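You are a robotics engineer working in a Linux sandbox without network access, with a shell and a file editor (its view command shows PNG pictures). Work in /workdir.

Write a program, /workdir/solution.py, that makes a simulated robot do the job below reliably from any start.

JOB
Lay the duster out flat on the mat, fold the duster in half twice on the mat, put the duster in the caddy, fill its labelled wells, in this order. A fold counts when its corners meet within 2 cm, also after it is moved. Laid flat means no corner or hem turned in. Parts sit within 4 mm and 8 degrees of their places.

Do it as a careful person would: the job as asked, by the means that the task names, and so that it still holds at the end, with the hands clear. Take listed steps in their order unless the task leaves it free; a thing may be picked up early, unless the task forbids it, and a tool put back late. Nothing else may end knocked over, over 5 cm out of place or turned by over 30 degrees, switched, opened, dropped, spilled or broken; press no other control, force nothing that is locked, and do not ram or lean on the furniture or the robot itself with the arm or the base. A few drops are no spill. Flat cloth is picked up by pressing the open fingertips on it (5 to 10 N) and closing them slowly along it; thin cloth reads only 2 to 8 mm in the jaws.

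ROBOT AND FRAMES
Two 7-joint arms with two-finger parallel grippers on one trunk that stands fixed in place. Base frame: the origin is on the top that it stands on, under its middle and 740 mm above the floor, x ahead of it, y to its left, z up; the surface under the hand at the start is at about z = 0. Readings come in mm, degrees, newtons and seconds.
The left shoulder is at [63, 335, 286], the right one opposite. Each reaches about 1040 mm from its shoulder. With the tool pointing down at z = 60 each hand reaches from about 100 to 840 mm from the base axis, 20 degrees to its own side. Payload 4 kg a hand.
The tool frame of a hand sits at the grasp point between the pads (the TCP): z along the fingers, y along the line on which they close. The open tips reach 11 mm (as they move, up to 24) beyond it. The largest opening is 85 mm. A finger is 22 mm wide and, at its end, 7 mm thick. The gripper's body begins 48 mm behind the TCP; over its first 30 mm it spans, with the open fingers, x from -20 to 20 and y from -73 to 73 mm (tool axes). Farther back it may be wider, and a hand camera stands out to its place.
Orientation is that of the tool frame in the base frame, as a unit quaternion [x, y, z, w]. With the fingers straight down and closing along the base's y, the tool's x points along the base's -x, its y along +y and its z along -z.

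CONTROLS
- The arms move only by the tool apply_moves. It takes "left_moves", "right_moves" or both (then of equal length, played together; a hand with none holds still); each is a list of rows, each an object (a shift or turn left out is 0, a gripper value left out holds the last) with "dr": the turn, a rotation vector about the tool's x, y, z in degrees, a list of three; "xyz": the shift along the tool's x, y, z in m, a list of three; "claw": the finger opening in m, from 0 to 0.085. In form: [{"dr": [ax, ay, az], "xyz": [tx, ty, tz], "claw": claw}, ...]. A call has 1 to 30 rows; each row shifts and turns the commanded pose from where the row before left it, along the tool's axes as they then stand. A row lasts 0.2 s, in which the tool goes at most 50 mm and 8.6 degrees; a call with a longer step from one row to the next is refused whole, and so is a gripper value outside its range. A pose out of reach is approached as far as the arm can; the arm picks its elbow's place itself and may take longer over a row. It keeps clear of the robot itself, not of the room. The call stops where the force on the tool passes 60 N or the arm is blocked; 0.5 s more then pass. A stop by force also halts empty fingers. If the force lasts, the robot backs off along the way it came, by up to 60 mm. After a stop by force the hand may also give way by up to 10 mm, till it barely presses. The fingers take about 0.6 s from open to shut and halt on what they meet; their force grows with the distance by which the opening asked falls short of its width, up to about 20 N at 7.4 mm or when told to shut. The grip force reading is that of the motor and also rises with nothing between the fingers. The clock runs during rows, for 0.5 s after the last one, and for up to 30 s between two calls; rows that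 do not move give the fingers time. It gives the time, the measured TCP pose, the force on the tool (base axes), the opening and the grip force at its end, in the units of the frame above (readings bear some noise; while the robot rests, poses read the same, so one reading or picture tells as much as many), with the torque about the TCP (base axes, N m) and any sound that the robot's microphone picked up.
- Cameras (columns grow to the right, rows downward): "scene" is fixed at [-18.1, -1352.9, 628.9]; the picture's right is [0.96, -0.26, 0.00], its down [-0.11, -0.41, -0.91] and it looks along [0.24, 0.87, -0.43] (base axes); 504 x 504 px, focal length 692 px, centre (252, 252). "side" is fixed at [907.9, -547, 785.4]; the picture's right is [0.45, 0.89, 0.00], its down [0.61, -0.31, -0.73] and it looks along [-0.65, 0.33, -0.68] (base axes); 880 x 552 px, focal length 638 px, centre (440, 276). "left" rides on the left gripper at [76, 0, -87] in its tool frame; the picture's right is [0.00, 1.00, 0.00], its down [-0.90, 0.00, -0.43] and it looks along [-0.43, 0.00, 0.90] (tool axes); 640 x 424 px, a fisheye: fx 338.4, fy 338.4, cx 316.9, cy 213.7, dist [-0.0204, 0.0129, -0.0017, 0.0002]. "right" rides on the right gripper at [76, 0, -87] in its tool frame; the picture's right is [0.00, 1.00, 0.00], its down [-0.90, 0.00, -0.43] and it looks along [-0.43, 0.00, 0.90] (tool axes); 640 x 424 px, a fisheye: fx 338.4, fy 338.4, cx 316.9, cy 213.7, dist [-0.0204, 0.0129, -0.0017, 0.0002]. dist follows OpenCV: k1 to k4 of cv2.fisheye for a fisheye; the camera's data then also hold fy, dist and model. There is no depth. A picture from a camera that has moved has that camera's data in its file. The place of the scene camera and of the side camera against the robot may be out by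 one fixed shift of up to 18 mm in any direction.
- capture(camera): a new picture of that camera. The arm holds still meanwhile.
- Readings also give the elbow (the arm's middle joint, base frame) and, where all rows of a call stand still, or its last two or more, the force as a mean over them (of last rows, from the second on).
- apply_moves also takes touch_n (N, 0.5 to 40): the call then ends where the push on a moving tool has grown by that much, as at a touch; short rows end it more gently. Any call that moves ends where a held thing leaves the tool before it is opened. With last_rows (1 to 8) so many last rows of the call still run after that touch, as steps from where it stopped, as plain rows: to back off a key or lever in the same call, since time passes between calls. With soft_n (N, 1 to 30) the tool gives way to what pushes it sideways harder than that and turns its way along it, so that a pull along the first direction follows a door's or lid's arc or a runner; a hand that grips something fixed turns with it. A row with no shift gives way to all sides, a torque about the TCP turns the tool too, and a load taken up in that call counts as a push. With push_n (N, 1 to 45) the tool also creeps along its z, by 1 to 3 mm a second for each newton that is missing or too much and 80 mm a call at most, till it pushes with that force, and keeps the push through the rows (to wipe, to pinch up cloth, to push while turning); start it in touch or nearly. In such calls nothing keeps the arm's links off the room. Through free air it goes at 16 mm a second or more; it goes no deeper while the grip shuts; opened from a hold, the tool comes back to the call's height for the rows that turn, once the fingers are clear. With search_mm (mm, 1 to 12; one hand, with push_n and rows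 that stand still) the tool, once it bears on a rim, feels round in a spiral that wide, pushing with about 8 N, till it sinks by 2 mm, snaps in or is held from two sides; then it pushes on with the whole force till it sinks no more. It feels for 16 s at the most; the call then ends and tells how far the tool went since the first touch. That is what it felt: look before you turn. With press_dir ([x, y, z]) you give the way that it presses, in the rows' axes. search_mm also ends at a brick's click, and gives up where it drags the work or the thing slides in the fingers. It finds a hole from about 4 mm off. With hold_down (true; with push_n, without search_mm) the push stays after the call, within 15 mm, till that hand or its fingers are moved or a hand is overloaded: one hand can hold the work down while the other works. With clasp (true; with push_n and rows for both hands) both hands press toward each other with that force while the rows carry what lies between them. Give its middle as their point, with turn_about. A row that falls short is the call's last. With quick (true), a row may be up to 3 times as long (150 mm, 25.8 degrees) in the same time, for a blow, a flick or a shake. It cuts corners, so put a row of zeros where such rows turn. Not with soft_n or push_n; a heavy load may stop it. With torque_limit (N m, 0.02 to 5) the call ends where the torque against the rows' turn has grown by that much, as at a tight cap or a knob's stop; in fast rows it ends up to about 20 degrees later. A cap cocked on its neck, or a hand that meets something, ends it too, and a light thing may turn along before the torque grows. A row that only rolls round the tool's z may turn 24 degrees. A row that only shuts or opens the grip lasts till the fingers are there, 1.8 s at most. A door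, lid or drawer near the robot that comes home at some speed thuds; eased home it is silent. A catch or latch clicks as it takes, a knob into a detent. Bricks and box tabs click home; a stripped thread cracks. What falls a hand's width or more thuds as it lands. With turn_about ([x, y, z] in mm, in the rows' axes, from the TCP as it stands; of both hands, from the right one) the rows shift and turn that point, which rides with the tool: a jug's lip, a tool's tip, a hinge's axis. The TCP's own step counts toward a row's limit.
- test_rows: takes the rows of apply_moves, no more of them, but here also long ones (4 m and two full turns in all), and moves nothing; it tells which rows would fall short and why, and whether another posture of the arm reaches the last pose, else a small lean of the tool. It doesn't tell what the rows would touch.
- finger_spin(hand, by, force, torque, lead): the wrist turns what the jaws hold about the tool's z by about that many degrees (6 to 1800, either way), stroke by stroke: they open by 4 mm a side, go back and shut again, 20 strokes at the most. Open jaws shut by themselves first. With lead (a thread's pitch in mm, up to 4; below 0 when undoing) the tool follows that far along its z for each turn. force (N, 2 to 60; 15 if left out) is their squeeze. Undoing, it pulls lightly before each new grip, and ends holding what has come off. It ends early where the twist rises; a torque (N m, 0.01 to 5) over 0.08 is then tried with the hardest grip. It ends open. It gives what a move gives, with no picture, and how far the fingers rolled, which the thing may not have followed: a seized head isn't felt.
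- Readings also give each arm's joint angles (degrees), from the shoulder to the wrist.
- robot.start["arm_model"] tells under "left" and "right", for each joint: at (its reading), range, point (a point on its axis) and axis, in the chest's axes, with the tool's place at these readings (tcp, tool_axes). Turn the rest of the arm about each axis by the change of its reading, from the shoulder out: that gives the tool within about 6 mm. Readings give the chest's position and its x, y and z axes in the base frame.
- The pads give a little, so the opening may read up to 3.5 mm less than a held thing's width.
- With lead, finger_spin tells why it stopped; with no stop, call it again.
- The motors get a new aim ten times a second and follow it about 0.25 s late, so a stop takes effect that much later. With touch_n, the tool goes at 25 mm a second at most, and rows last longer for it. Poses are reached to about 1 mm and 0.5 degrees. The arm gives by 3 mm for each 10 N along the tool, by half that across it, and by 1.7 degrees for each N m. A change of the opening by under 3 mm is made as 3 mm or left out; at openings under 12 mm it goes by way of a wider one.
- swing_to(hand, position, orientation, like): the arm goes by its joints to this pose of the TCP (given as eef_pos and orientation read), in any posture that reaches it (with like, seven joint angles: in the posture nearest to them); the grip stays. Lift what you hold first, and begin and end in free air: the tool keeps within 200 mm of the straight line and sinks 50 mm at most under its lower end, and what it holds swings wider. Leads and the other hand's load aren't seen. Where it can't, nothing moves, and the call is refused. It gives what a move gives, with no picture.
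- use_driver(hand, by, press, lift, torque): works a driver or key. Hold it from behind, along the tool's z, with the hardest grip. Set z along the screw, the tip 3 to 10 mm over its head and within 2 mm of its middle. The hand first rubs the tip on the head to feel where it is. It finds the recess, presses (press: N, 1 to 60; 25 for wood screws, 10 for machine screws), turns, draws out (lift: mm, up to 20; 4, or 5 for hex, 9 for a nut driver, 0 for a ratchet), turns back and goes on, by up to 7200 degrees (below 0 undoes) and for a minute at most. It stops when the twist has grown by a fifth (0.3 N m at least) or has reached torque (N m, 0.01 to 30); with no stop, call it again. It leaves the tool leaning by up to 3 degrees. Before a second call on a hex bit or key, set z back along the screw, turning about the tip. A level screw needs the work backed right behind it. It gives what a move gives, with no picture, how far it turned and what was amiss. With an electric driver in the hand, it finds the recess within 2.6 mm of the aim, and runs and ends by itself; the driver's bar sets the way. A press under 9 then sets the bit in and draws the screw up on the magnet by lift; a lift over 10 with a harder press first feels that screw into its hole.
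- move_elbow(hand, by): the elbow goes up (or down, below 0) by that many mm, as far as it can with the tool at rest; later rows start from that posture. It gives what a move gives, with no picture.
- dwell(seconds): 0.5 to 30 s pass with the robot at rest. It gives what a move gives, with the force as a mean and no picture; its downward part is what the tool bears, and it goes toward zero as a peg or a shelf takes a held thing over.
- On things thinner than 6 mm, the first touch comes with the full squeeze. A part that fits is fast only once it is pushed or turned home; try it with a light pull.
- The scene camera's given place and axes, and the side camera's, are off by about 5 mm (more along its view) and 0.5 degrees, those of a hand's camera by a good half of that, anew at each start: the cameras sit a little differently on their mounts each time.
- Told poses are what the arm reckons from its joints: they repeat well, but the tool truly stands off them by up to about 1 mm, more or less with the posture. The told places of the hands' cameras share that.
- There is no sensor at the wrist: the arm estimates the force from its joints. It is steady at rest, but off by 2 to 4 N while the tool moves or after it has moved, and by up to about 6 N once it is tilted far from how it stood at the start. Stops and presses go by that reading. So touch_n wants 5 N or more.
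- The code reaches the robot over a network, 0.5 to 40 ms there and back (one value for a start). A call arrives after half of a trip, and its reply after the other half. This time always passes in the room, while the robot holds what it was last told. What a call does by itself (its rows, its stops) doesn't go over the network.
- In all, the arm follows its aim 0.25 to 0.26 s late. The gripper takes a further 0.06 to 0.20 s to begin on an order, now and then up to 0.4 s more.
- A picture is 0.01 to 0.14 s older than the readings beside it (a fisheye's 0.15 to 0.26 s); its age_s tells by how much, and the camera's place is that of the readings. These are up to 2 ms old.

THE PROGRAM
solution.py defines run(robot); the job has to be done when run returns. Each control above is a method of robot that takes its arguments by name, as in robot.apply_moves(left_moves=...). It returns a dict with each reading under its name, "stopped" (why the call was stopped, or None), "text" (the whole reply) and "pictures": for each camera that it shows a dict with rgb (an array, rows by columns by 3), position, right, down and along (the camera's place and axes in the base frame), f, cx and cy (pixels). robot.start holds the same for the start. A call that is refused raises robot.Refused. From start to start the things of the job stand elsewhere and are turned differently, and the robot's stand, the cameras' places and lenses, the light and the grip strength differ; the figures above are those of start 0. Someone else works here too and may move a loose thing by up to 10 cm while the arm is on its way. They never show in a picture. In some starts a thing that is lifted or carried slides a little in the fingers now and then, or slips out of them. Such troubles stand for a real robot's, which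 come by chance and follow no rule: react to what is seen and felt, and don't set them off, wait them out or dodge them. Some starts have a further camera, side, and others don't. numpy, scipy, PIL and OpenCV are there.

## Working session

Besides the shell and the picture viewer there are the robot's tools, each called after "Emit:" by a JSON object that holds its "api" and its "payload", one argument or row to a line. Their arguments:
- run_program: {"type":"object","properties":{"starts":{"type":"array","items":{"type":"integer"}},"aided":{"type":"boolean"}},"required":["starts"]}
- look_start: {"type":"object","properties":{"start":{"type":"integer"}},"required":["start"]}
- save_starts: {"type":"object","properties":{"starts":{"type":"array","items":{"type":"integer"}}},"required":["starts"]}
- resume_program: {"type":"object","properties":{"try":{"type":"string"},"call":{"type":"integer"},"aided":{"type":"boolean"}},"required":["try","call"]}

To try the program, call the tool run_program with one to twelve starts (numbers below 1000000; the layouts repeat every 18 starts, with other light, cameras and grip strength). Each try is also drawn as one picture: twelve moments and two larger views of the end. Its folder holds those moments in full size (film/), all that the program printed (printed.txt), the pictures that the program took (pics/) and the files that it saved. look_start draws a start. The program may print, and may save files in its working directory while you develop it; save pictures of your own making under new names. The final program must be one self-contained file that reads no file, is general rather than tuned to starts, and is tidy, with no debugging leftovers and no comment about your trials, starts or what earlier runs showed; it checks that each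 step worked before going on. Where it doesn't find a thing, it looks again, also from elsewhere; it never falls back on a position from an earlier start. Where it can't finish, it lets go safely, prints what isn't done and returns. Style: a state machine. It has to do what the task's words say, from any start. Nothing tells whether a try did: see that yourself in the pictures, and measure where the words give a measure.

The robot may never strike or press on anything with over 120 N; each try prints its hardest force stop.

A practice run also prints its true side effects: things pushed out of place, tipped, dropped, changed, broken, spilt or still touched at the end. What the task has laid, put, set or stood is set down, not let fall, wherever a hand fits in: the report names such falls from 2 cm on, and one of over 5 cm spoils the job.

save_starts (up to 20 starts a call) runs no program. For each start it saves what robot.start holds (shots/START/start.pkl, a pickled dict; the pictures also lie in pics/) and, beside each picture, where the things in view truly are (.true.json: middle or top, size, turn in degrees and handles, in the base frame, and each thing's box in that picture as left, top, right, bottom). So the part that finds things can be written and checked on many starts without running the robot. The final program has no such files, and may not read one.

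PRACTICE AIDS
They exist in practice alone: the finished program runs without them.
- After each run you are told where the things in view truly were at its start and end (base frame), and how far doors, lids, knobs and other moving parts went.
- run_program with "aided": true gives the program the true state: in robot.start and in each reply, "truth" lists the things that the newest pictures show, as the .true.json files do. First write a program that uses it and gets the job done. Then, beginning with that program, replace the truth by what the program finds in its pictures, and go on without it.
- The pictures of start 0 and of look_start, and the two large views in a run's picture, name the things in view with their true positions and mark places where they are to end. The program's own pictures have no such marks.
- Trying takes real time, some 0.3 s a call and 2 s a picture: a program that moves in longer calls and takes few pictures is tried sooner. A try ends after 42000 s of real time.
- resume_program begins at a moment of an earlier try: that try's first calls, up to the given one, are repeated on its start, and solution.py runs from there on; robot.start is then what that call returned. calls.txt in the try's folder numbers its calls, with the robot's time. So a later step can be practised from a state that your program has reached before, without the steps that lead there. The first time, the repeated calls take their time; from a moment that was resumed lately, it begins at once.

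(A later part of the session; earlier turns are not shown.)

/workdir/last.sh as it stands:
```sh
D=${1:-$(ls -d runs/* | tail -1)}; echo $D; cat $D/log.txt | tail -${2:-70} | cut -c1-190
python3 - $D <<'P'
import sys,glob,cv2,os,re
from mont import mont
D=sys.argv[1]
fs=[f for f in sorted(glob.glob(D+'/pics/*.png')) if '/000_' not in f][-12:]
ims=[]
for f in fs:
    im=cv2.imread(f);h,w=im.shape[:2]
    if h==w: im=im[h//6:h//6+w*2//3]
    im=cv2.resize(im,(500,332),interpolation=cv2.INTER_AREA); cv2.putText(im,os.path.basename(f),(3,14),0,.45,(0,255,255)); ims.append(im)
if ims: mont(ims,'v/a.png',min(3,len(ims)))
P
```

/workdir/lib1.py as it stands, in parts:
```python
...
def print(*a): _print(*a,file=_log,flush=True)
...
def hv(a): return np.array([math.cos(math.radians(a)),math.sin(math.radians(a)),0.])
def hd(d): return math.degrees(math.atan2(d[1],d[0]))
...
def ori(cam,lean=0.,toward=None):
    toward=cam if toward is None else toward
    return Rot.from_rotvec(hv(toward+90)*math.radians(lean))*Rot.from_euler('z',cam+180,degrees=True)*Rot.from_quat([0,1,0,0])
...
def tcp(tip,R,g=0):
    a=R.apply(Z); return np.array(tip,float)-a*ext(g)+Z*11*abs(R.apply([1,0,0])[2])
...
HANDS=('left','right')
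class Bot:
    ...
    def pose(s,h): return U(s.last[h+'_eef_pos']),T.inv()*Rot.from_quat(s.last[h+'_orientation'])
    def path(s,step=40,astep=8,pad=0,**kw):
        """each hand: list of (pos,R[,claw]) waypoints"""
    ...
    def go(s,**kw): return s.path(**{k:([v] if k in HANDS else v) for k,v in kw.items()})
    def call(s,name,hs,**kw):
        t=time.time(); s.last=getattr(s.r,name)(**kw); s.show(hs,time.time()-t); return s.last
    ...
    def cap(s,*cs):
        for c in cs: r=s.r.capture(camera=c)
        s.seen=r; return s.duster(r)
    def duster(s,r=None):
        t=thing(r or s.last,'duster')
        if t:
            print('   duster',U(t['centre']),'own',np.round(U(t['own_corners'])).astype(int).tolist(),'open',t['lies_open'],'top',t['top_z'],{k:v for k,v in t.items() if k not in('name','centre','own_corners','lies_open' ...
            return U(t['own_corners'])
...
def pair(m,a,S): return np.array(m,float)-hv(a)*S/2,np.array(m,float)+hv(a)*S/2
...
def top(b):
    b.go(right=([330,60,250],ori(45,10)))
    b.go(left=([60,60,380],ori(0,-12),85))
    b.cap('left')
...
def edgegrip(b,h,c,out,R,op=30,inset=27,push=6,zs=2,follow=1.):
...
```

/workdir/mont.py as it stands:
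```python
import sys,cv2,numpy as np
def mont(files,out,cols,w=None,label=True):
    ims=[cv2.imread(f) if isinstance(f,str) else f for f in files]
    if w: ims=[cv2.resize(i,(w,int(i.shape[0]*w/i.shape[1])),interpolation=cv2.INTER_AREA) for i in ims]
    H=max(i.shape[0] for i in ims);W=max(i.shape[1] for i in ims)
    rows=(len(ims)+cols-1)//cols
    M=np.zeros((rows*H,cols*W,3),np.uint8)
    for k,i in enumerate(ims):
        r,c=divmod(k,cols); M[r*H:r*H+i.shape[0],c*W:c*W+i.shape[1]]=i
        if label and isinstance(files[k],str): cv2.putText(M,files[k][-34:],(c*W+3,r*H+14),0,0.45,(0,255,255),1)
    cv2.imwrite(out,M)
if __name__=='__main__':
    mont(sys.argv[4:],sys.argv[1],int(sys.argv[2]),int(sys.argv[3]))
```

```bash
cd /workdir && sh last.sh | cut -c1-130 | grep -v "^t=.* l "; cp v/a.png v/b.png; (cat lib1.py e22.py; echo "u0=76;S=128;op=52;mid=0;rise=14;push=5") > solution.py
```

```text
runs/028_start4
   duster [ 72.1 134.4   5. ] own [[256, 49, 13], [251, 56, 1], [-103, 54, 3], [-96, 48, 7]] open 0.51 top 18.0 {}
t=157.3 rt=2 r [129.8  50.3 148.3] F=[1.3, -0.9, 0.0] gap=54.3 g=0.1 J=[  6  10 -42 134  11  39 -12] elb=[ 175 -144  701] 
t=158.8 rt=2 r [76.8 76.7 29.3] F=[-0.1, -0.9, 0.6] gap=54.3 g=0.1 J=[ 42  32 -17 138  39  14 -49] elb=[141  27 643] 
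t=163.2 rt=19 r [75.9 77.2 28.4] F=[-1.3, -0.2, 6.5] gap=14.8 g=3.0 J=[ 42  32 -16 138  39  14 -49] elb=[141  27 642] 
   duster [ 72.1 132.9   5. ] own [[235, 44, 15], [231, 49, 3], [-84, 50, 3], [-77, 45, 7]] open 0.46 top 26.0 {}
t=163.9 rt=4 r [76.4 76.7 31.4] F=[-1.2, 0.0, -0.5] gap=13.7 g=0.0 J=[ 42  32 -17 137  38  15 -49] elb=[143  25 644] 
   duster [ 72.8 133.6   5. ] own [[240, 49, 14], [235, 53, 3], [-84, 50, 3], [-77, 45, 7]] open 0.46 top 28.0 {}
   duster [ 72.8 133.6   5. ] own [[240, 49, 14], [235, 53, 3], [-84, 50, 3], [-77, 45, 7]] open 0.46 top 28.0 {}
t=169.9 rt=31 r [76.7 76.9 31.7] F=[0.0, 1.0, 1.2] gap=5.3 g=5.1 J=[ 42  32 -17 137  38  15 -49] elb=[142  25 644] 
   duster [ 75.  132.9   5. ] own [[239, 51, 15], [236, 55, 3], [-78, 46, 3], [-69, 40, 7]] open 0.45 top 28.0 {}
   duster [ 75.  132.9   5. ] own [[239, 51, 15], [236, 55, 3], [-78, 46, 3], [-69, 40, 7]] open 0.45 top 28.0 {}
t=172.4 rt=13 r [ 75.   77.1 218.7] F=[-1.9, -3.1, 0.5] gap=4.8 g=4.2 J=[ 14   5 -43 121   4  56 -15] elb=[ 148 -172  705] 
   duster [ 72.8 139.3 122. ] own [[83, 49, 36], [69, 69, 25], [60, 69, 29], [58, 54, 43]] open 0.07 top 214.0 {}
t=178.3 rt=30 r [-10.6  76.1  40.7] F=[-0.1, -0.7, 1.9] gap=4.8 g=4.1 J=[ 57  32 -19 132  29  20 -55] elb=[ 86  21 644] 
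   duster [ 55.9 139.3   8. ] own [[153, 48, 9], [155, 67, 4], [144, 74, 3], [127, 54, 3]] open 0.25 top 36.0 {}
t=179.7 rt=4 r [-10.5  75.9  40.8] F=[-0.8, -1.4, 1.4] gap=44.8 g=0.0 J=[ 57  32 -19 132  29  20 -55] elb=[ 86  21 645] 
   duster [ 55.2 138.6   7. ] own [[153, 48, 8], [155, 67, 4], [144, 74, 3], [127, 54, 3]] open 0.27 top 37.0 {}
t=180.8 rt=1 r [-10.1  75.7 120. ] F=[0.2, -0.6, 0.2] gap=60.8 g=0.1 J=[ 46  20 -31 127  17  36 -44] elb=[128 -53 681] 
t=184.0 rt=2 r [329.7  63.3 250.6] F=[-0.7, -0.4, 0.8] gap=60.8 g=0.1 J=[ -3  15 -11 102   2  74  -8] elb=[ 208 -130  693] 
   duster [ 55.2 138.6   7. ] own [[153, 48, 8], [155, 67, 4], [144, 74, 3], [127, 54, 3]] open 0.27 top 37.0 {}
```

Emit:
{"api": "resume_program", "payload": {
  "try": "021_start4",
  "call": 77,
  "aided": true
}}

```text
start 4: the program ran to its end; ended at 187 s after 14 calls; force stops 0; side effects: none; picture: runs/029_start4/film.png
truly, at the start (base frame, mm): duster middle [393.0, -526.0, 17.0], its own corners [[247.0, -512.0, 12.0], [364.0, -676.0, 5.0], [498.0, -587.0, 5.0], [402.0, -381.0, 5.0]], 34% lying open; mat top [110.0, -103.0, 2.0], turned 45.0 degrees; caddy top [391.0, -525.0, 4.0], turned 34.0 degrees; caddy middle [423.0, -503.0, 13.0], turned -56.0 degrees; tool oil dropper middle [174.0, -436.0, 54.0], turned -32.0 degrees; polish tin middle [396.0, -254.0, 23.0], turned 71.0 degrees; grease stick middle [266.0, -404.0, 40.0], turned 110.0 degrees; round brush middle [287.0, -322.0, 53.0], turned -50.0 degrees; deep twenty-four socket middle [585.0, -682.0, 33.0], turned -57.0 degrees; spark plug socket middle [641.0, -623.0, 32.0], turned -66.0 degrees; short thirty-two socket middle [524.0, -744.0, 19.0], turned 151.0 degrees; tall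 socket extension middle [639.0, -740.0, 63.0], turned -75.0 degrees; deep eighteen socket middle [576.0, -797.0, 33.0], turned 165.0 degrees; drive adaptor middle [705.0, -565.0, 20.0], turned -58.0 degrees; deep twenty-seven socket middle [699.0, -679.0, 33.0], turned -60.0 degrees; short twenty-four socket middle [756.0, -619.0, 19.0], turned 175.0 degrees
truly, at the end (base frame, mm): duster middle [273.0, -25.0, 11.0], its own corners [[248.0, -175.0, 9.0], [344.0, -139.0, 3.0], [346.0, -44.0, 3.0], [244.0, -128.0, 6.0]], 35% lying open; mat top [110.0, -103.0, 2.0], turned 45.0 degrees; caddy top [391.0, -525.0, 4.0], turned 34.0 degrees; caddy middle [423.0, -503.0, 13.0], turned -56.0 degrees; tool oil dropper middle [601.0, -171.0, 54.0], turned 146.0 degrees; polish tin middle [488.0, -234.0, 23.0], turned 67.0 degrees; grease stick middle [652.0, -227.0, 40.0], turned -96.0 degrees; round brush middle [708.0, -276.0, 53.0], turned 85.0 degrees
```

```bash
cd /workdir && sh last.sh | cut -c1-130| grep -v "^t=.* l "; python3 -c "
import cv2,numpy as np
cv2.imwrite('v/a.png',np.vstack([cv2.imread('v/b.png'),cv2.imread('v/a.png')]))"
```

```text
runs/029_start4
   duster [ 72.1 134.4   5. ] own [[256, 49, 13], [251, 56, 1], [-103, 54, 3], [-96, 48, 7]] open 0.51 top 18.0 {}
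t=157.3 rt=2 r [129.9  50.6 148.3] F=[1.2, -1.0, 0.0] gap=52.4 g=0.1 J=[  6  10 -42 134  11  39 -12] elb=[ 175 -144  701] 
t=158.8 rt=1 r [76.4 76.7 29.4] F=[0.0, -1.1, 0.6] gap=52.4 g=0.1 J=[ 42  32 -17 138  39  14 -49] elb=[141  27 643] 
t=169.9 rt=55 r [76.3 77.3 28.7] F=[0.7, -0.8, 5.3] gap=4.5 g=2.8 J=[ 42  32 -16 138  39  14 -49] elb=[142  27 642] 
   duster [ 72.8 132.2   5. ] own [[232, 42, 14], [240, 54, 3], [-83, 48, 3], [-76, 42, 8]] open 0.47 top 22.0 {}
   duster [ 72.8 132.2   5. ] own [[232, 42, 14], [240, 54, 3], [-83, 48, 3], [-76, 42, 8]] open 0.47 top 22.0 {}
t=172.6 rt=13 r [ 75.2  77.  218.4] F=[-1.7, -1.7, 0.7] gap=2.8 g=24.8 J=[ 14   5 -44 121   4  55 -15] elb=[ 147 -174  706] 
   duster [ 71.4 160.5 114. ] own [[86, 28, 63], [115, 116, 3], [19, 187, 3], [57, 72, 41]] open 0.12 top 209.0 {}
t=178.6 rt=29 r [-10.5  76.2  39.9] F=[0.9, 0.7, 0.7] gap=2.8 g=24.7 J=[ 57  32 -19 132  29  20 -55] elb=[ 85  21 644] 
   duster [ 60.1 170.4  12. ] own [[144, 45, 8], [190, 139, 3], [124, 208, 3], [112, 77, 8]] open 0.33 top 38.0 {}
t=179.9 rt=4 r [-10.5  76.2  40. ] F=[0.2, -0.2, 0.6] gap=45.6 g=0.1 J=[ 57  32 -19 132  29  20 -55] elb=[ 85  21 644] 
   duster [ 60.1 170.4  11. ] own [[148, 47, 9], [191, 140, 3], [125, 209, 3], [112, 77, 6]] open 0.35 top 37.0 {}
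t=181.1 rt=2 r [-10.1  76.2 119.6] F=[-0.7, -0.5, -0.4] gap=60.5 g=0.1 J=[ 46  20 -31 127  17  36 -45] elb=[128 -51 681] 
t=183.7 rt=1 r [330.1  61.4 251.1] F=[-0.7, -1.4, 0.7] gap=60.8 g=0.1 J=[ -3  14 -11 102   2  74  -8] elb=[ 206 -130  694] 
   duster [ 60.1 170.4  11. ] own [[148, 47, 9], [191, 140, 3], [125, 209, 3], [112, 77, 6]] open 0.35 top 37.0 {}
```

View /workdir/v/a.png

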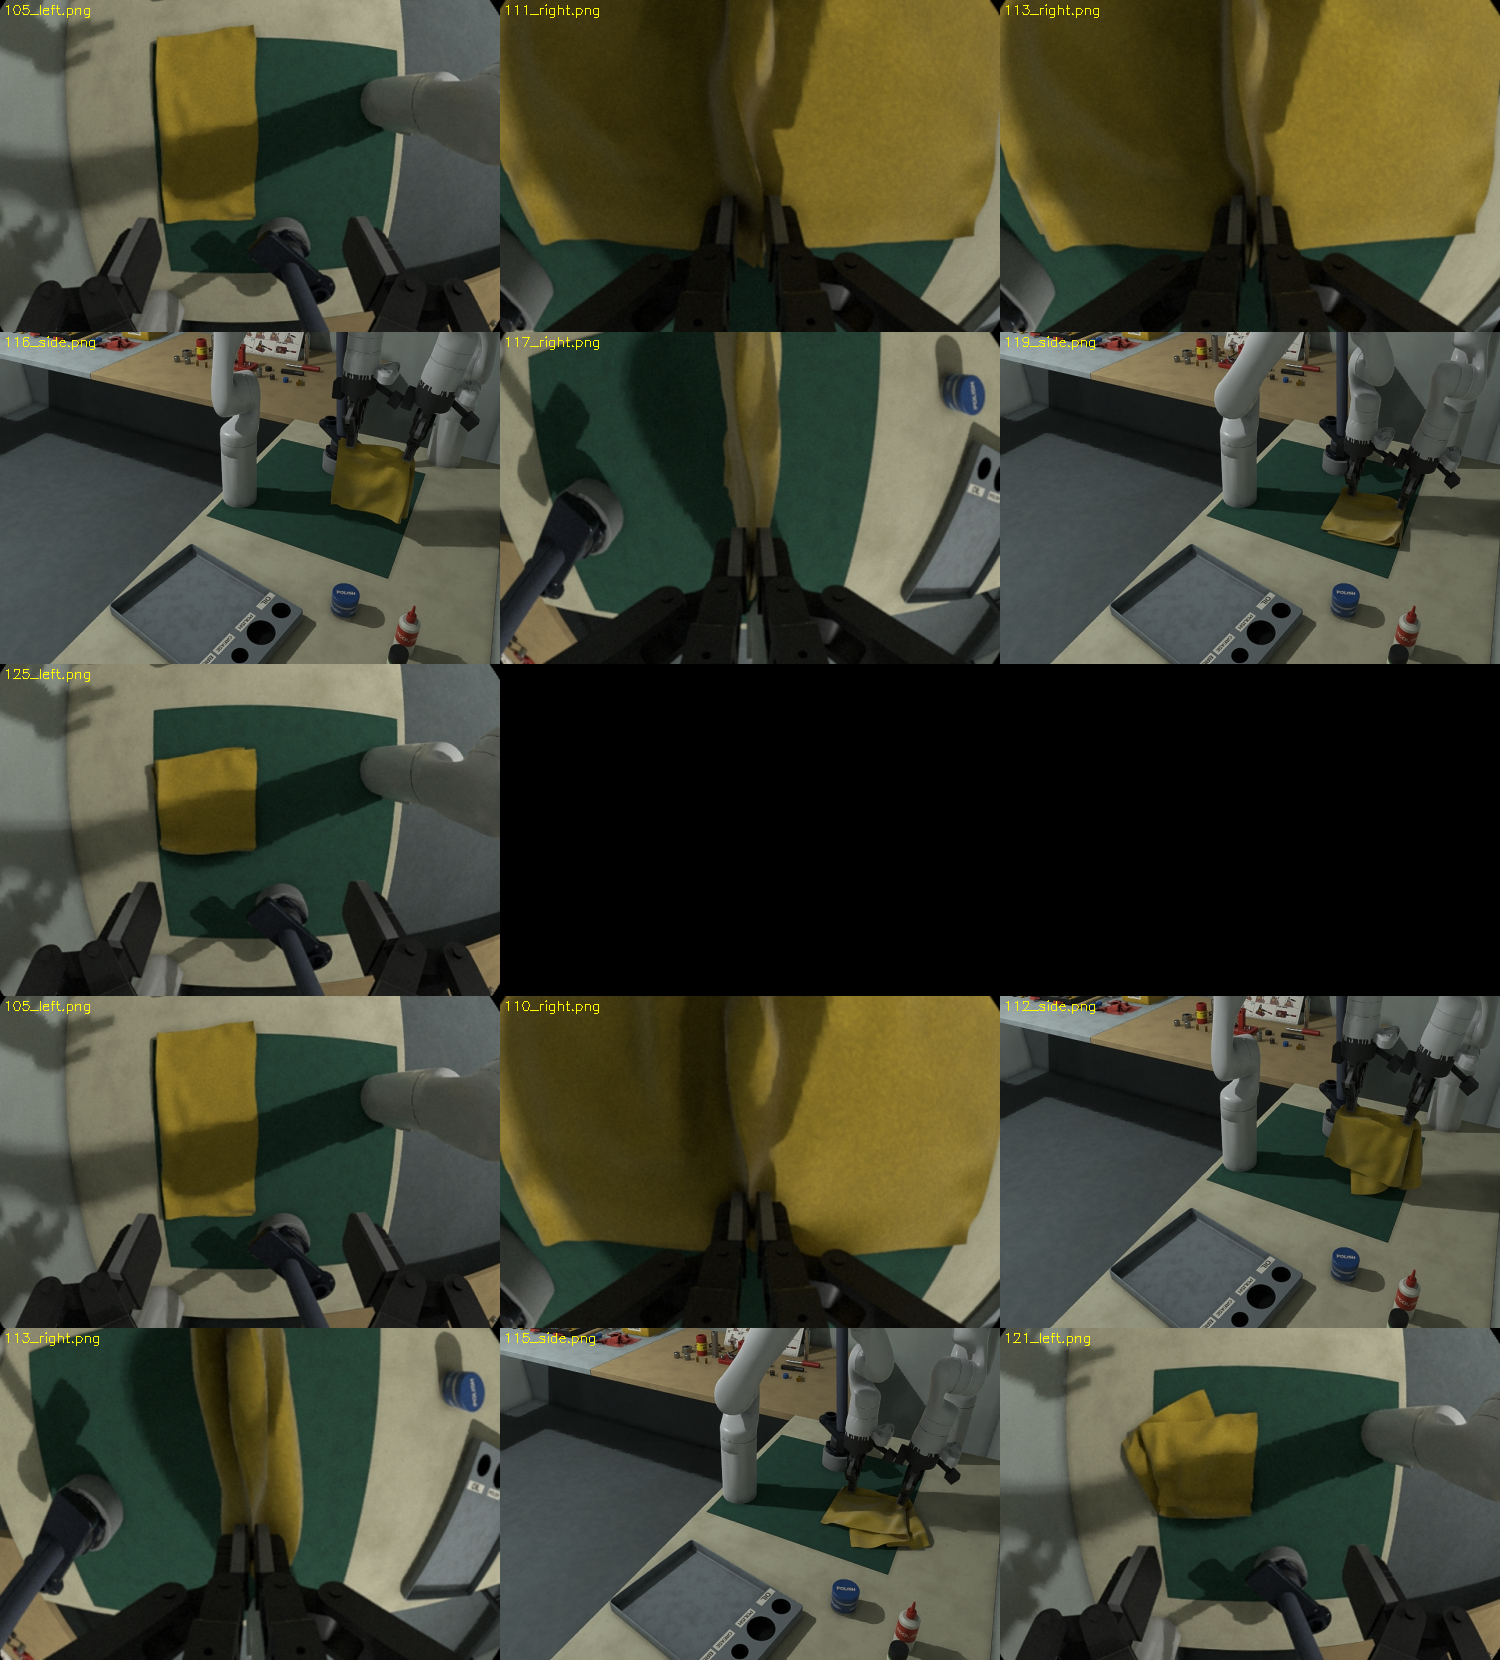

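```bash
cd /workdir && tail -3 runs/028_start4/calls.txt; cat > e23.py <<'E'
def run(robot):
    b=Bot(robot)
    c=b.duster(robot.start)
    b.go(left=([-150,230,420],ori(0,-10),85))
    Oc=np.array([-24,230,0]);out=135
    R=ori(45,-6,out)
    b.go(right=(Oc+[30,-30,130],R,50))
    b.cap('right')
    edgegrip(b,'right',Oc,out,R,50,38,zs=8)
    b.cap('right')
    p=Oc-hv(out)*38
    def W(*ws): return [(tcp(w[:3],ori(*w[3:])),ori(*w[3:])) for w in ws]
    b.path(right=W((p[0],p[1],60,45),(60,140,170,45),(110,90,260,45)),step=20)
    b.cap('side','left')
    b.path(right=W((250,0,270,-50),(360,30,265,-146)),step=25)
    b.cap('side','right')
    m=np.array([497,-100,0]);d=hv(-56)
    ws=[]
    for s,z,l in[(-190,250,0),(-120,215,5),(-40,160,15),(30,95,25),(92,30,35)]:
        q=m+d*s;ws.append((q[0],q[1],z,-146,l,-56))
    b.path(right=W(*ws),step=20)
    b.cap('side','right')
    b.go(right=(None,None,30),pad=1);b.duster()
    b.go(right=(b.pose('right')[0]+[15,-20,80],None,60))
    b.go(right=([470,-60,260],ori(-146)))
    b.cap('side','right')
E
cat lib1.py e23.py > solution.py
```

```text
92 184.0 s apply_moves
93 187.0 s apply_moves
94 187.0 s capture
```

Emit:
{"api": "resume_program", "payload": {
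  "try": "028_start4",
  "call": 94,
  "aided": true
}}

```text
start 4: the program ran to its end; ended at 216 s after 20 calls; force stops 0; side effects: none; picture: runs/030_start4/film.png
truly, at the start (base frame, mm): duster middle [393.0, -526.0, 17.0], its own corners [[247.0, -512.0, 12.0], [364.0, -676.0, 5.0], [498.0, -587.0, 5.0], [402.0, -381.0, 5.0]], 34% lying open; mat top [110.0, -103.0, 2.0], turned 45.0 degrees; caddy top [391.0, -525.0, 4.0], turned 34.0 degrees; caddy middle [423.0, -503.0, 13.0], turned -56.0 degrees; tool oil dropper middle [174.0, -436.0, 54.0], turned -32.0 degrees; polish tin middle [396.0, -254.0, 23.0], turned 71.0 degrees; grease stick middle [266.0, -404.0, 40.0], turned 110.0 degrees; round brush middle [287.0, -322.0, 53.0], turned -50.0 degrees; deep twenty-four socket middle [585.0, -682.0, 33.0], turned -57.0 degrees; spark plug socket middle [641.0, -623.0, 32.0], turned -66.0 degrees; short thirty-two socket middle [524.0, -744.0, 19.0], turned 151.0 degrees; tall socket extension middle [639.0, -740.0, 63.0], turned -75.0 degrees; deep eighteen socket middle [576.0, -797.0, 33.0], turned 165.0 degrees; drive adaptor middle [705.0, -565.0, 20.0], turned -58.0 degrees; deep twenty-seven socket middle [699.0, -679.0, 33.0], turned -60.0 degrees; short twenty-four socket middle [756.0, -619.0, 19.0], turned 175.0 degrees
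truly, at the end (base frame, mm): duster middle [420.0, -487.0, 19.0], its own corners [[433.0, -384.0, 38.0], [420.0, -391.0, 18.0], [416.0, -381.0, 12.0], [436.0, -386.0, 37.0]], 20% lying open; mat top [110.0, -103.0, 2.0], turned 45.0 degrees; caddy top [391.0, -525.0, 4.0], turned 34.0 degrees; caddy middle [423.0, -503.0, 13.0], turned -56.0 degrees; tool oil dropper middle [601.0, -171.0, 54.0], turned 146.0 degrees; polish tin middle [488.0, -234.0, 23.0], turned 67.0 degrees; grease stick middle [652.0, -227.0, 40.0], turned -96.0 degrees; round brush middle [708.0, -276.0, 53.0], turned 85.0 degrees; deep twenty-four socket middle [585.0, -682.0, 33.0], turned -57.0 degrees; spark plug socket middle [641.0, -623.0, 32.0], turned -66.0 degrees; short thirty-two socket middle [524.0, -744.0, 19.0], turned 151.0 degrees; drive adaptor middle [705.0, -565.0, 20.0], turned -58.0 degrees; tall socket extension middle [639.0, -740.0, 63.0], turned -75.0 degrees; deep twenty-seven socket middle [699.0, -679.0, 33.0], turned -60.0 degrees; deep eighteen socket middle [576.0, -797.0, 33.0], turned 165.0 degrees
```

```bash
cd /workdir && sh last.sh | cut -c1-150
```

```text
runs/030_start4
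   duster [ 55.2 138.6   7. ] own [[153, 48, 8], [155, 67, 4], [144, 74, 3], [127, 54, 3]] open 0.27 top 37.0 {}
t=189.1 rt=1 l [-150.1  230.4  419.1] F=[0.0, 0.0, 1.2] gap=85.1 g=0.0 J=[ 61 -24   0 104   3  90 -16] elb=[-502  322  671] 
t=192.3 rt=2 r [  6.9 199.2 128.1] F=[-0.9, -0.4, 1.0] gap=49.6 g=0.1 J=[ 45  26 -20 113  10  38 -70] elb=[132 -12 664] 
   duster [ 55.2 138.6   7. ] own [[153, 48, 8], [155, 67, 4], [144, 74, 3], [127, 54, 3]] open 0.27 top 37.0 {}
t=193.7 rt=2 r [-13.2 219.3  32.9] F=[-0.9, -0.8, 0.2] gap=49.6 g=0.0 J=[ 52  39 -13 113  14  23 -75] elb=[ 99  67 614] 
t=196.8 rt=14 r [  3.8 203.2  29.6] F=[0.5, 1.0, 6.0] gap=2.5 g=3.8 J=[ 50  38 -13 118  14  20 -74] elb=[107  61 618] 
   duster [ 55.9 137.9   6. ] own [[154, 51, 10], [157, 68, 4], [146, 74, 3], [129, 54, 3]] open 0.26 top 33.0 {}
   duster [ 55.9 137.9   6. ] own [[154, 51, 10], [157, 68, 4], [146, 74, 3], [129, 54, 3]] open 0.26 top 33.0 {}
t=200.5 rt=16 r [110.   90.2 283.1] F=[-0.3, -1.0, 0.4] gap=2.5 g=3.2 J=[ 33   0 -15 112   0  69 -47] elb=[ 130 -200  707] 
   duster [ 97.6  76.4 152. ] own [[120, 66, 30], [109, 81, 34], [97, 77, 39], [84, 52, 39]] open 0.1 top 280.0 {}
t=208.2 rt=31 r [359.3  29.6 289.9] F=[-0.5, -1.1, -0.2] gap=2.5 g=3.3 J=[-118  -34  -77  104  -34   85 -144] elb=[ 46  33 630] 
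   duster [376.9  34.6 149. ] own [[395, 27, 36], [396, 10, 44], [404, 9, 33], [414, 30, 28]] open 0.11 top 281.0 {}
t=212.3 rt=18 r [488.  -85.8 167.8] F=[-0.3, -0.5, 0.3] gap=2.5 g=3.0 J=[-176  -62  -84  104  -62  106  -90] elb=[361  97 476] 
   duster [476.6 -35.4  50. ] own [[426, 40, 42], [423, 23, 28], [415, 21, 14], [431, 40, 34]] open 0.15 top 159.0 {}
t=213.4 rt=4 r [488.  -85.8 167.8] F=[-0.4, -0.4, 0.5] gap=30.5 g=0.1 J=[-176  -62  -84  104  -62  106  -90] elb=[361  96 476] 
   duster [490.7 -52.3  19. ] own [[427, 30, 38], [423, 16, 18], [413, 20, 12], [431, 30, 37]] open 0.2 top 62.0 {}
t=214.6 rt=1 r [492.1 -88.2 185.9] F=[0.2, -0.8, -1.0] gap=60.5 g=0.1 J=[-175  -57  -87  102  -58  102  -93] elb=[347  82 512] 
t=215.9 rt=1 r [469.7 -59.3 260.3] F=[0.8, -0.1, -0.4] gap=60.5 g=0.0 J=[-153  -53  -72  101  -50   98 -108] elb=[221 131 533] 
   duster [490.7 -52.3  19. ] own [[427, 30, 38], [423, 16, 18], [413, 20, 12], [431, 30, 37]] open 0.2 top 62.0 {}
```

View /workdir/v/a.png

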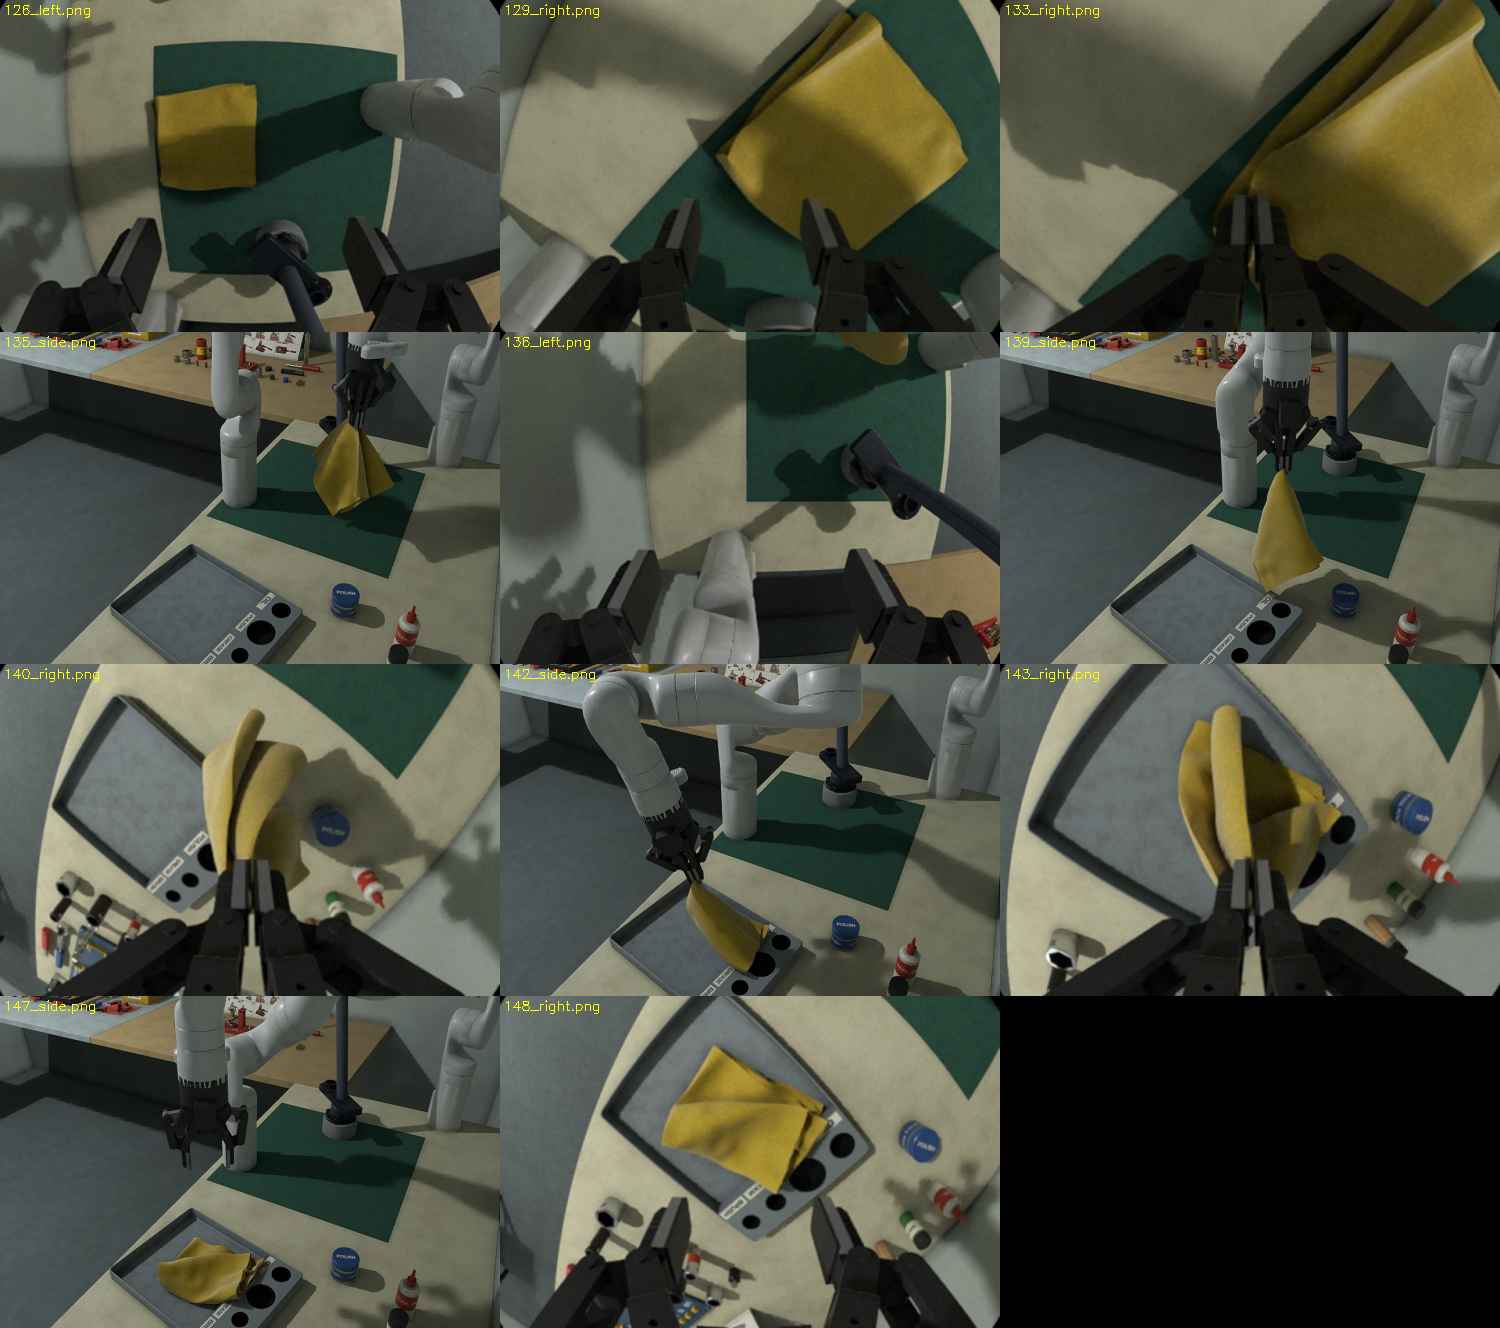

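```bash
cd /workdir && cat > e24.py <<'E'
def named(c):
    m=c.mean(0);return [c[np.argmax((c-m)@hv(a))]*[1,1,0] for a in(-135,-45,45,135)]
def run(robot):
    b=Bot(robot)
    A,Bc,C,D=named(b.duster(robot.start))
    l0=(A+D)/2;r0=(Bc+C)/2;a=hd(r0-l0);m=(l0+r0)/2
    l0,r0=pair(m,a,262)
    R=ori(a)
    b.go(left=(l0+[20,20,170],R,36),right=(r0+Z*150,R,36))
    b.path(left=[(tcp(l0+Z*6,R,36),R)],right=[(tcp(r0+Z*6,R,36),R)])
    rows=[{}]*3+[{'claw':g/1000} for g in(31,26,21,16,12,0)]+[{}]*2
    b.call('apply_moves',HANDS,left_moves=rows,right_moves=rows,push_n=6);b.duster()
    def W(*ws):
        o={'left':[],'right':[]}
        for u,v,z in ws:
            l,r=pair([u,v,z],0,258);o['left'].append((tcp(l,R),R));o['right'].append((tcp(r,R),R))
        return o
    b.path(**W((m[0]+5,m[1],100),(95,m[1]+20,200),(95,290,195)),step=25);b.duster()
    b.path(**W((95,235,160),(95,170,110),(95,110,55),(95,62,14)),step=20)
    b.cap('side')
    b.go(left=(None,None,40),right=(None,None,40),pad=1);b.duster()
    b.go(left=(b.pose('left')[0]+[0,0,80],None,60),right=(b.pose('right')[0]+[0,0,80],None,60))
    top(b)
E
cat lib1.py e24.py > solution.py
```

```text
(no output)
```

Emit:
{"api": "resume_program", "payload": {
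  "try": "013_start4",
  "call": 62,
  "aided": true
}}

```text
start 4: the program ran to its end; ended at 157 s after 11 calls; force stops 0; side effects: none; picture: runs/031_start4/film.png
truly, at the start (base frame, mm): duster middle [393.0, -526.0, 17.0], its own corners [[247.0, -512.0, 12.0], [364.0, -676.0, 5.0], [498.0, -587.0, 5.0], [402.0, -381.0, 5.0]], 34% lying open; mat top [110.0, -103.0, 2.0], turned 45.0 degrees; caddy top [391.0, -525.0, 4.0], turned 34.0 degrees; caddy middle [423.0, -503.0, 13.0], turned -56.0 degrees; tool oil dropper middle [174.0, -436.0, 54.0], turned -32.0 degrees; polish tin middle [396.0, -254.0, 23.0], turned 71.0 degrees; grease stick middle [266.0, -404.0, 40.0], turned 110.0 degrees; round brush middle [287.0, -322.0, 53.0], turned -50.0 degrees; deep twenty-four socket middle [585.0, -682.0, 33.0], turned -57.0 degrees; spark plug socket middle [641.0, -623.0, 32.0], turned -66.0 degrees; short thirty-two socket middle [524.0, -744.0, 19.0], turned 151.0 degrees; tall socket extension middle [639.0, -740.0, 63.0], turned -75.0 degrees; deep eighteen socket middle [576.0, -797.0, 33.0], turned 165.0 degrees; drive adaptor middle [705.0, -565.0, 20.0], turned -58.0 degrees; deep twenty-seven socket middle [699.0, -679.0, 33.0], turned -60.0 degrees; short twenty-four socket middle [756.0, -619.0, 19.0], turned 175.0 degrees
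truly, at the end (base frame, mm): duster middle [269.0, -69.0, 5.0], its own corners [[457.0, -143.0, 1.0], [456.0, -130.0, 11.0], [207.0, 113.0, 4.0], [202.0, 108.0, 3.0]], 51% lying open; mat top [110.0, -103.0, 2.0], turned 45.0 degrees; caddy top [391.0, -525.0, 4.0], turned 34.0 degrees; caddy middle [423.0, -503.0, 13.0], turned -56.0 degrees; tool oil dropper middle [601.0, -171.0, 54.0], turned 146.0 degrees; polish tin middle [488.0, -234.0, 23.0], turned 67.0 degrees; grease stick middle [652.0, -227.0, 40.0], turned -96.0 degrees; round brush middle [708.0, -276.0, 53.0], turned 85.0 degrees
```

```bash
cd /workdir && sh last.sh | cut -c1-150; tail -2 $(ls -d runs/* | tail -1)/calls.txt
```

```text
runs/031_start4
   duster [79.2 43.8  4. ] own [[247, -142, 15], [269, 206, 1], [-87, 224, 3], [-90, -128, 5]] open 0.98 top 15.0 {}
t=131.8 rt=1 l [-26.1  64.8 168.6] F=[0.3, 0.9, 1.3] gap=36.4 g=0.0 J=[ 75  19  -4 112   2  49 -32] elb=[-218  207  683] 
t=131.8 rt=1 r [215.7  34.1 150. ] F=[1.0, -0.2, 1.0] gap=35.6 g=0.1 J=[ 10   7 -15 134   3  39 -75] elb=[ 159 -158  704] 
t=133.1 rt=1 l [-45.3  47.2  29. ] F=[-0.3, 1.7, 0.1] gap=36.4 g=0.0 J=[ 80  36  -3 121   4  23 -38] elb=[-136  134  627] 
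t=133.1 rt=1 r [215.   34.1  28.7] F=[-0.1, -0.5, 0.4] gap=35.6 g=0.1 J=[ 20  30  -4 143  14   8 -85] elb=[218  -6 650] 
t=142.0 rt=34 l [-45.3  46.5  27.7] F=[1.7, -0.5, 6.1] gap=2.5 g=3.2 J=[ 80  36  -2 121   4  23 -38] elb=[-136  133  626] 
t=142.0 rt=34 r [214.8  34.2  27.6] F=[-0.2, -1.6, 6.0] gap=2.8 g=3.0 J=[ 20  30  -4 143  14   7 -85] elb=[220  -5 649] 
   duster [79.2 42.4  5. ] own [[256, -127, 9], [266, 191, 1], [-88, 207, 3], [-91, -115, 4]] open 0.9 top 28.0 {}
t=146.5 rt=17 l [-34.7 289.8 218.9] F=[0.1, -1.0, -0.3] gap=2.5 g=2.8 J=[ 48   6   7 118   0  56   7] elb=[-295  274  704] 
t=146.5 rt=17 r [224.2 290.4 217.1] F=[-0.2, -1.0, 0.2] gap=2.5 g=3.4 J=[ 23  31 -16  84   9  67 -89] elb=[209   1 648] 
   duster [ 89.8 287.8 114. ] own [[272, 278, 34], [260, 293, 27], [-77, 302, 30], [-76, 272, 31]] open 0.1 top 208.0 {}
t=150.6 rt=16 l [-33.9  61.   38.8] F=[0.9, 1.6, 0.4] gap=2.5 g=3.0 J=[ 80  34   2 120  -2  25 -29] elb=[-144  138  633] 
t=150.6 rt=16 r [223.5  61.9  38.2] F=[2.1, -1.2, 0.5] gap=2.5 g=2.3 J=[ 18  29  -7 138  16  13 -88] elb=[223 -15 653] 
   duster [ 88.4 136.5   6. ] own [[274, 217, 1], [264, 226, 11], [-84, 221, 4], [-84, 214, 3]] open 0.5 top 30.0 {}
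t=151.9 rt=3 l [-33.9  61.1  38.8] F=[1.0, 1.5, 0.4] gap=40.3 g=0.1 J=[ 80  34   2 120  -2  25 -29] elb=[-144  138  633] 
t=151.9 rt=3 r [223.7  61.4  38.4] F=[2.1, -1.4, 0.6] gap=40.3 g=0.1 J=[ 18  29  -7 138  16  13 -88] elb=[223 -15 653] 
   duster [ 88.4 136.5   5. ] own [[274, 217, 1], [264, 226, 11], [-84, 221, 4], [-84, 214, 3]] open 0.51 top 20.0 {}
t=152.8 rt=1 l [-34.4  61.1 119.6] F=[0.6, 0.9, 0.1] gap=60.5 g=0.1 J=[ 80  24   2 116  -1  40 -30] elb=[-199  177  671] 
t=152.8 rt=1 r [223.7  61.5 119. ] F=[0.2, -0.9, -0.4] gap=60.8 g=0.1 J=[  9  16 -18 132   9  33 -82] elb=[ 196 -109  692] 
t=154.7 rt=1 r [330.5  60.2 249.4] F=[-0.2, -0.3, -0.1] gap=60.8 g=0.1 J=[-21  17 -33 102   7  74 -14] elb=[ 238 -152  689] 
t=156.8 rt=1 l [ 59.5  61.2 380.2] F=[0.7, 2.0, 2.3] gap=85.1 g=0.0 J=[ 79  11   3  82   6  77 -32] elb=[-270  229  698] 
   duster [ 88.4 136.5   5. ] own [[274, 217, 1], [264, 226, 11], [-84, 221, 4], [-84, 214, 3]] open 0.51 top 20.0 {}
72 156.8 s apply_moves
73 156.8 s capture
```

View /workdir/v/a.png

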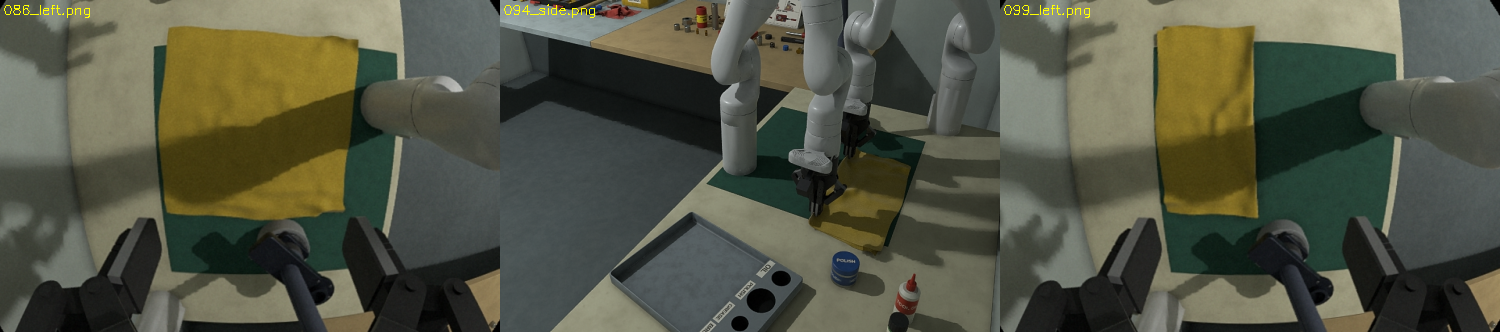

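```bash
cd /workdir && cat > e25.py <<'E'
def run(robot):
    b=Bot(robot)
    c=b.duster(robot.start)
    b.go(right=([330,-60,300],ori(45,10)))
    def trial(h,p,out,cam,op,inset,lean=7,push=6):
        R=ori(cam,lean,out);p=np.array([*p,0.])
        b.go(**{h:(p+Z*150,R,op)})
        print('TRIAL',h,p,op,inset)
        edgegrip(b,h,p,out,R,op,inset,push=push,zs=4)
        b.cap(h)
        q=b.pose(h)[0]
        b.go(**{h:(q+Z*50-hv(out)*20,None)},step=15);b.cap(h)
        b.go(**{h:(q+Z*5,None)},step=15)
        b.go(**{h:(None,None,30)},pad=1)
        b.go(**{h:(q+Z*120,None,50)});b.duster()
    trial('left',(271,222),45,-45,40,33)
    trial('left',(92,226),90,0,42,36)
    b.go(left=([-100,150,420],ori(-20,-10)))
    b.go(right=([100,150,200],ori(45)))
    trial('right',(-84,218),135,45,36,30)
E
cat lib1.py e25.py > solution.py
```

```text
(no output)
```

Emit:
{"api": "resume_program", "payload": {
  "try": "031_start4",
  "call": 73,
  "aided": true
}}

```text
start 4: the program ran to its end; ended at 199 s after 30 calls; force stops 0; side effects: none; picture: runs/032_start4/film.png
truly, at the start (base frame, mm): duster middle [393.0, -526.0, 17.0], its own corners [[247.0, -512.0, 12.0], [364.0, -676.0, 5.0], [498.0, -587.0, 5.0], [402.0, -381.0, 5.0]], 34% lying open; mat top [110.0, -103.0, 2.0], turned 45.0 degrees; caddy top [391.0, -525.0, 4.0], turned 34.0 degrees; caddy middle [423.0, -503.0, 13.0], turned -56.0 degrees; tool oil dropper middle [174.0, -436.0, 54.0], turned -32.0 degrees; polish tin middle [396.0, -254.0, 23.0], turned 71.0 degrees; grease stick middle [266.0, -404.0, 40.0], turned 110.0 degrees; round brush middle [287.0, -322.0, 53.0], turned -50.0 degrees; deep twenty-four socket middle [585.0, -682.0, 33.0], turned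 -57.0 degrees; spark plug socket middle [641.0, -623.0, 32.0], turned -66.0 degrees; short thirty-two socket middle [524.0, -744.0, 19.0], turned 151.0 degrees; tall socket extension middle [639.0, -740.0, 63.0], turned -75.0 degrees; deep eighteen socket middle [576.0, -797.0, 33.0], turned 165.0 degrees; drive adaptor middle [705.0, -565.0, 20.0], turned -58.0 degrees; deep twenty-seven socket middle [699.0, -679.0, 33.0], turned -60.0 degrees; short twenty-four socket middle [756.0, -619.0, 19.0], turned 175.0 degrees
truly, at the end (base frame, mm): duster middle [267.0, -76.0, 6.0], its own corners [[453.0, -140.0, 5.0], [442.0, -122.0, 9.0], [220.0, 99.0, 5.0], [207.0, 101.0, 8.0]], 49% lying open; mat top [110.0, -103.0, 2.0], turned 45.0 degrees; caddy top [391.0, -525.0, 4.0], turned 34.0 degrees; caddy middle [423.0, -503.0, 13.0], turned -56.0 degrees; tool oil dropper middle [601.0, -171.0, 54.0], turned 146.0 degrees; polish tin middle [488.0, -234.0, 23.0], turned 67.0 degrees; grease stick middle [652.0, -227.0, 40.0], turned -96.0 degrees; round brush middle [708.0, -276.0, 53.0], turned 85.0 degrees
```

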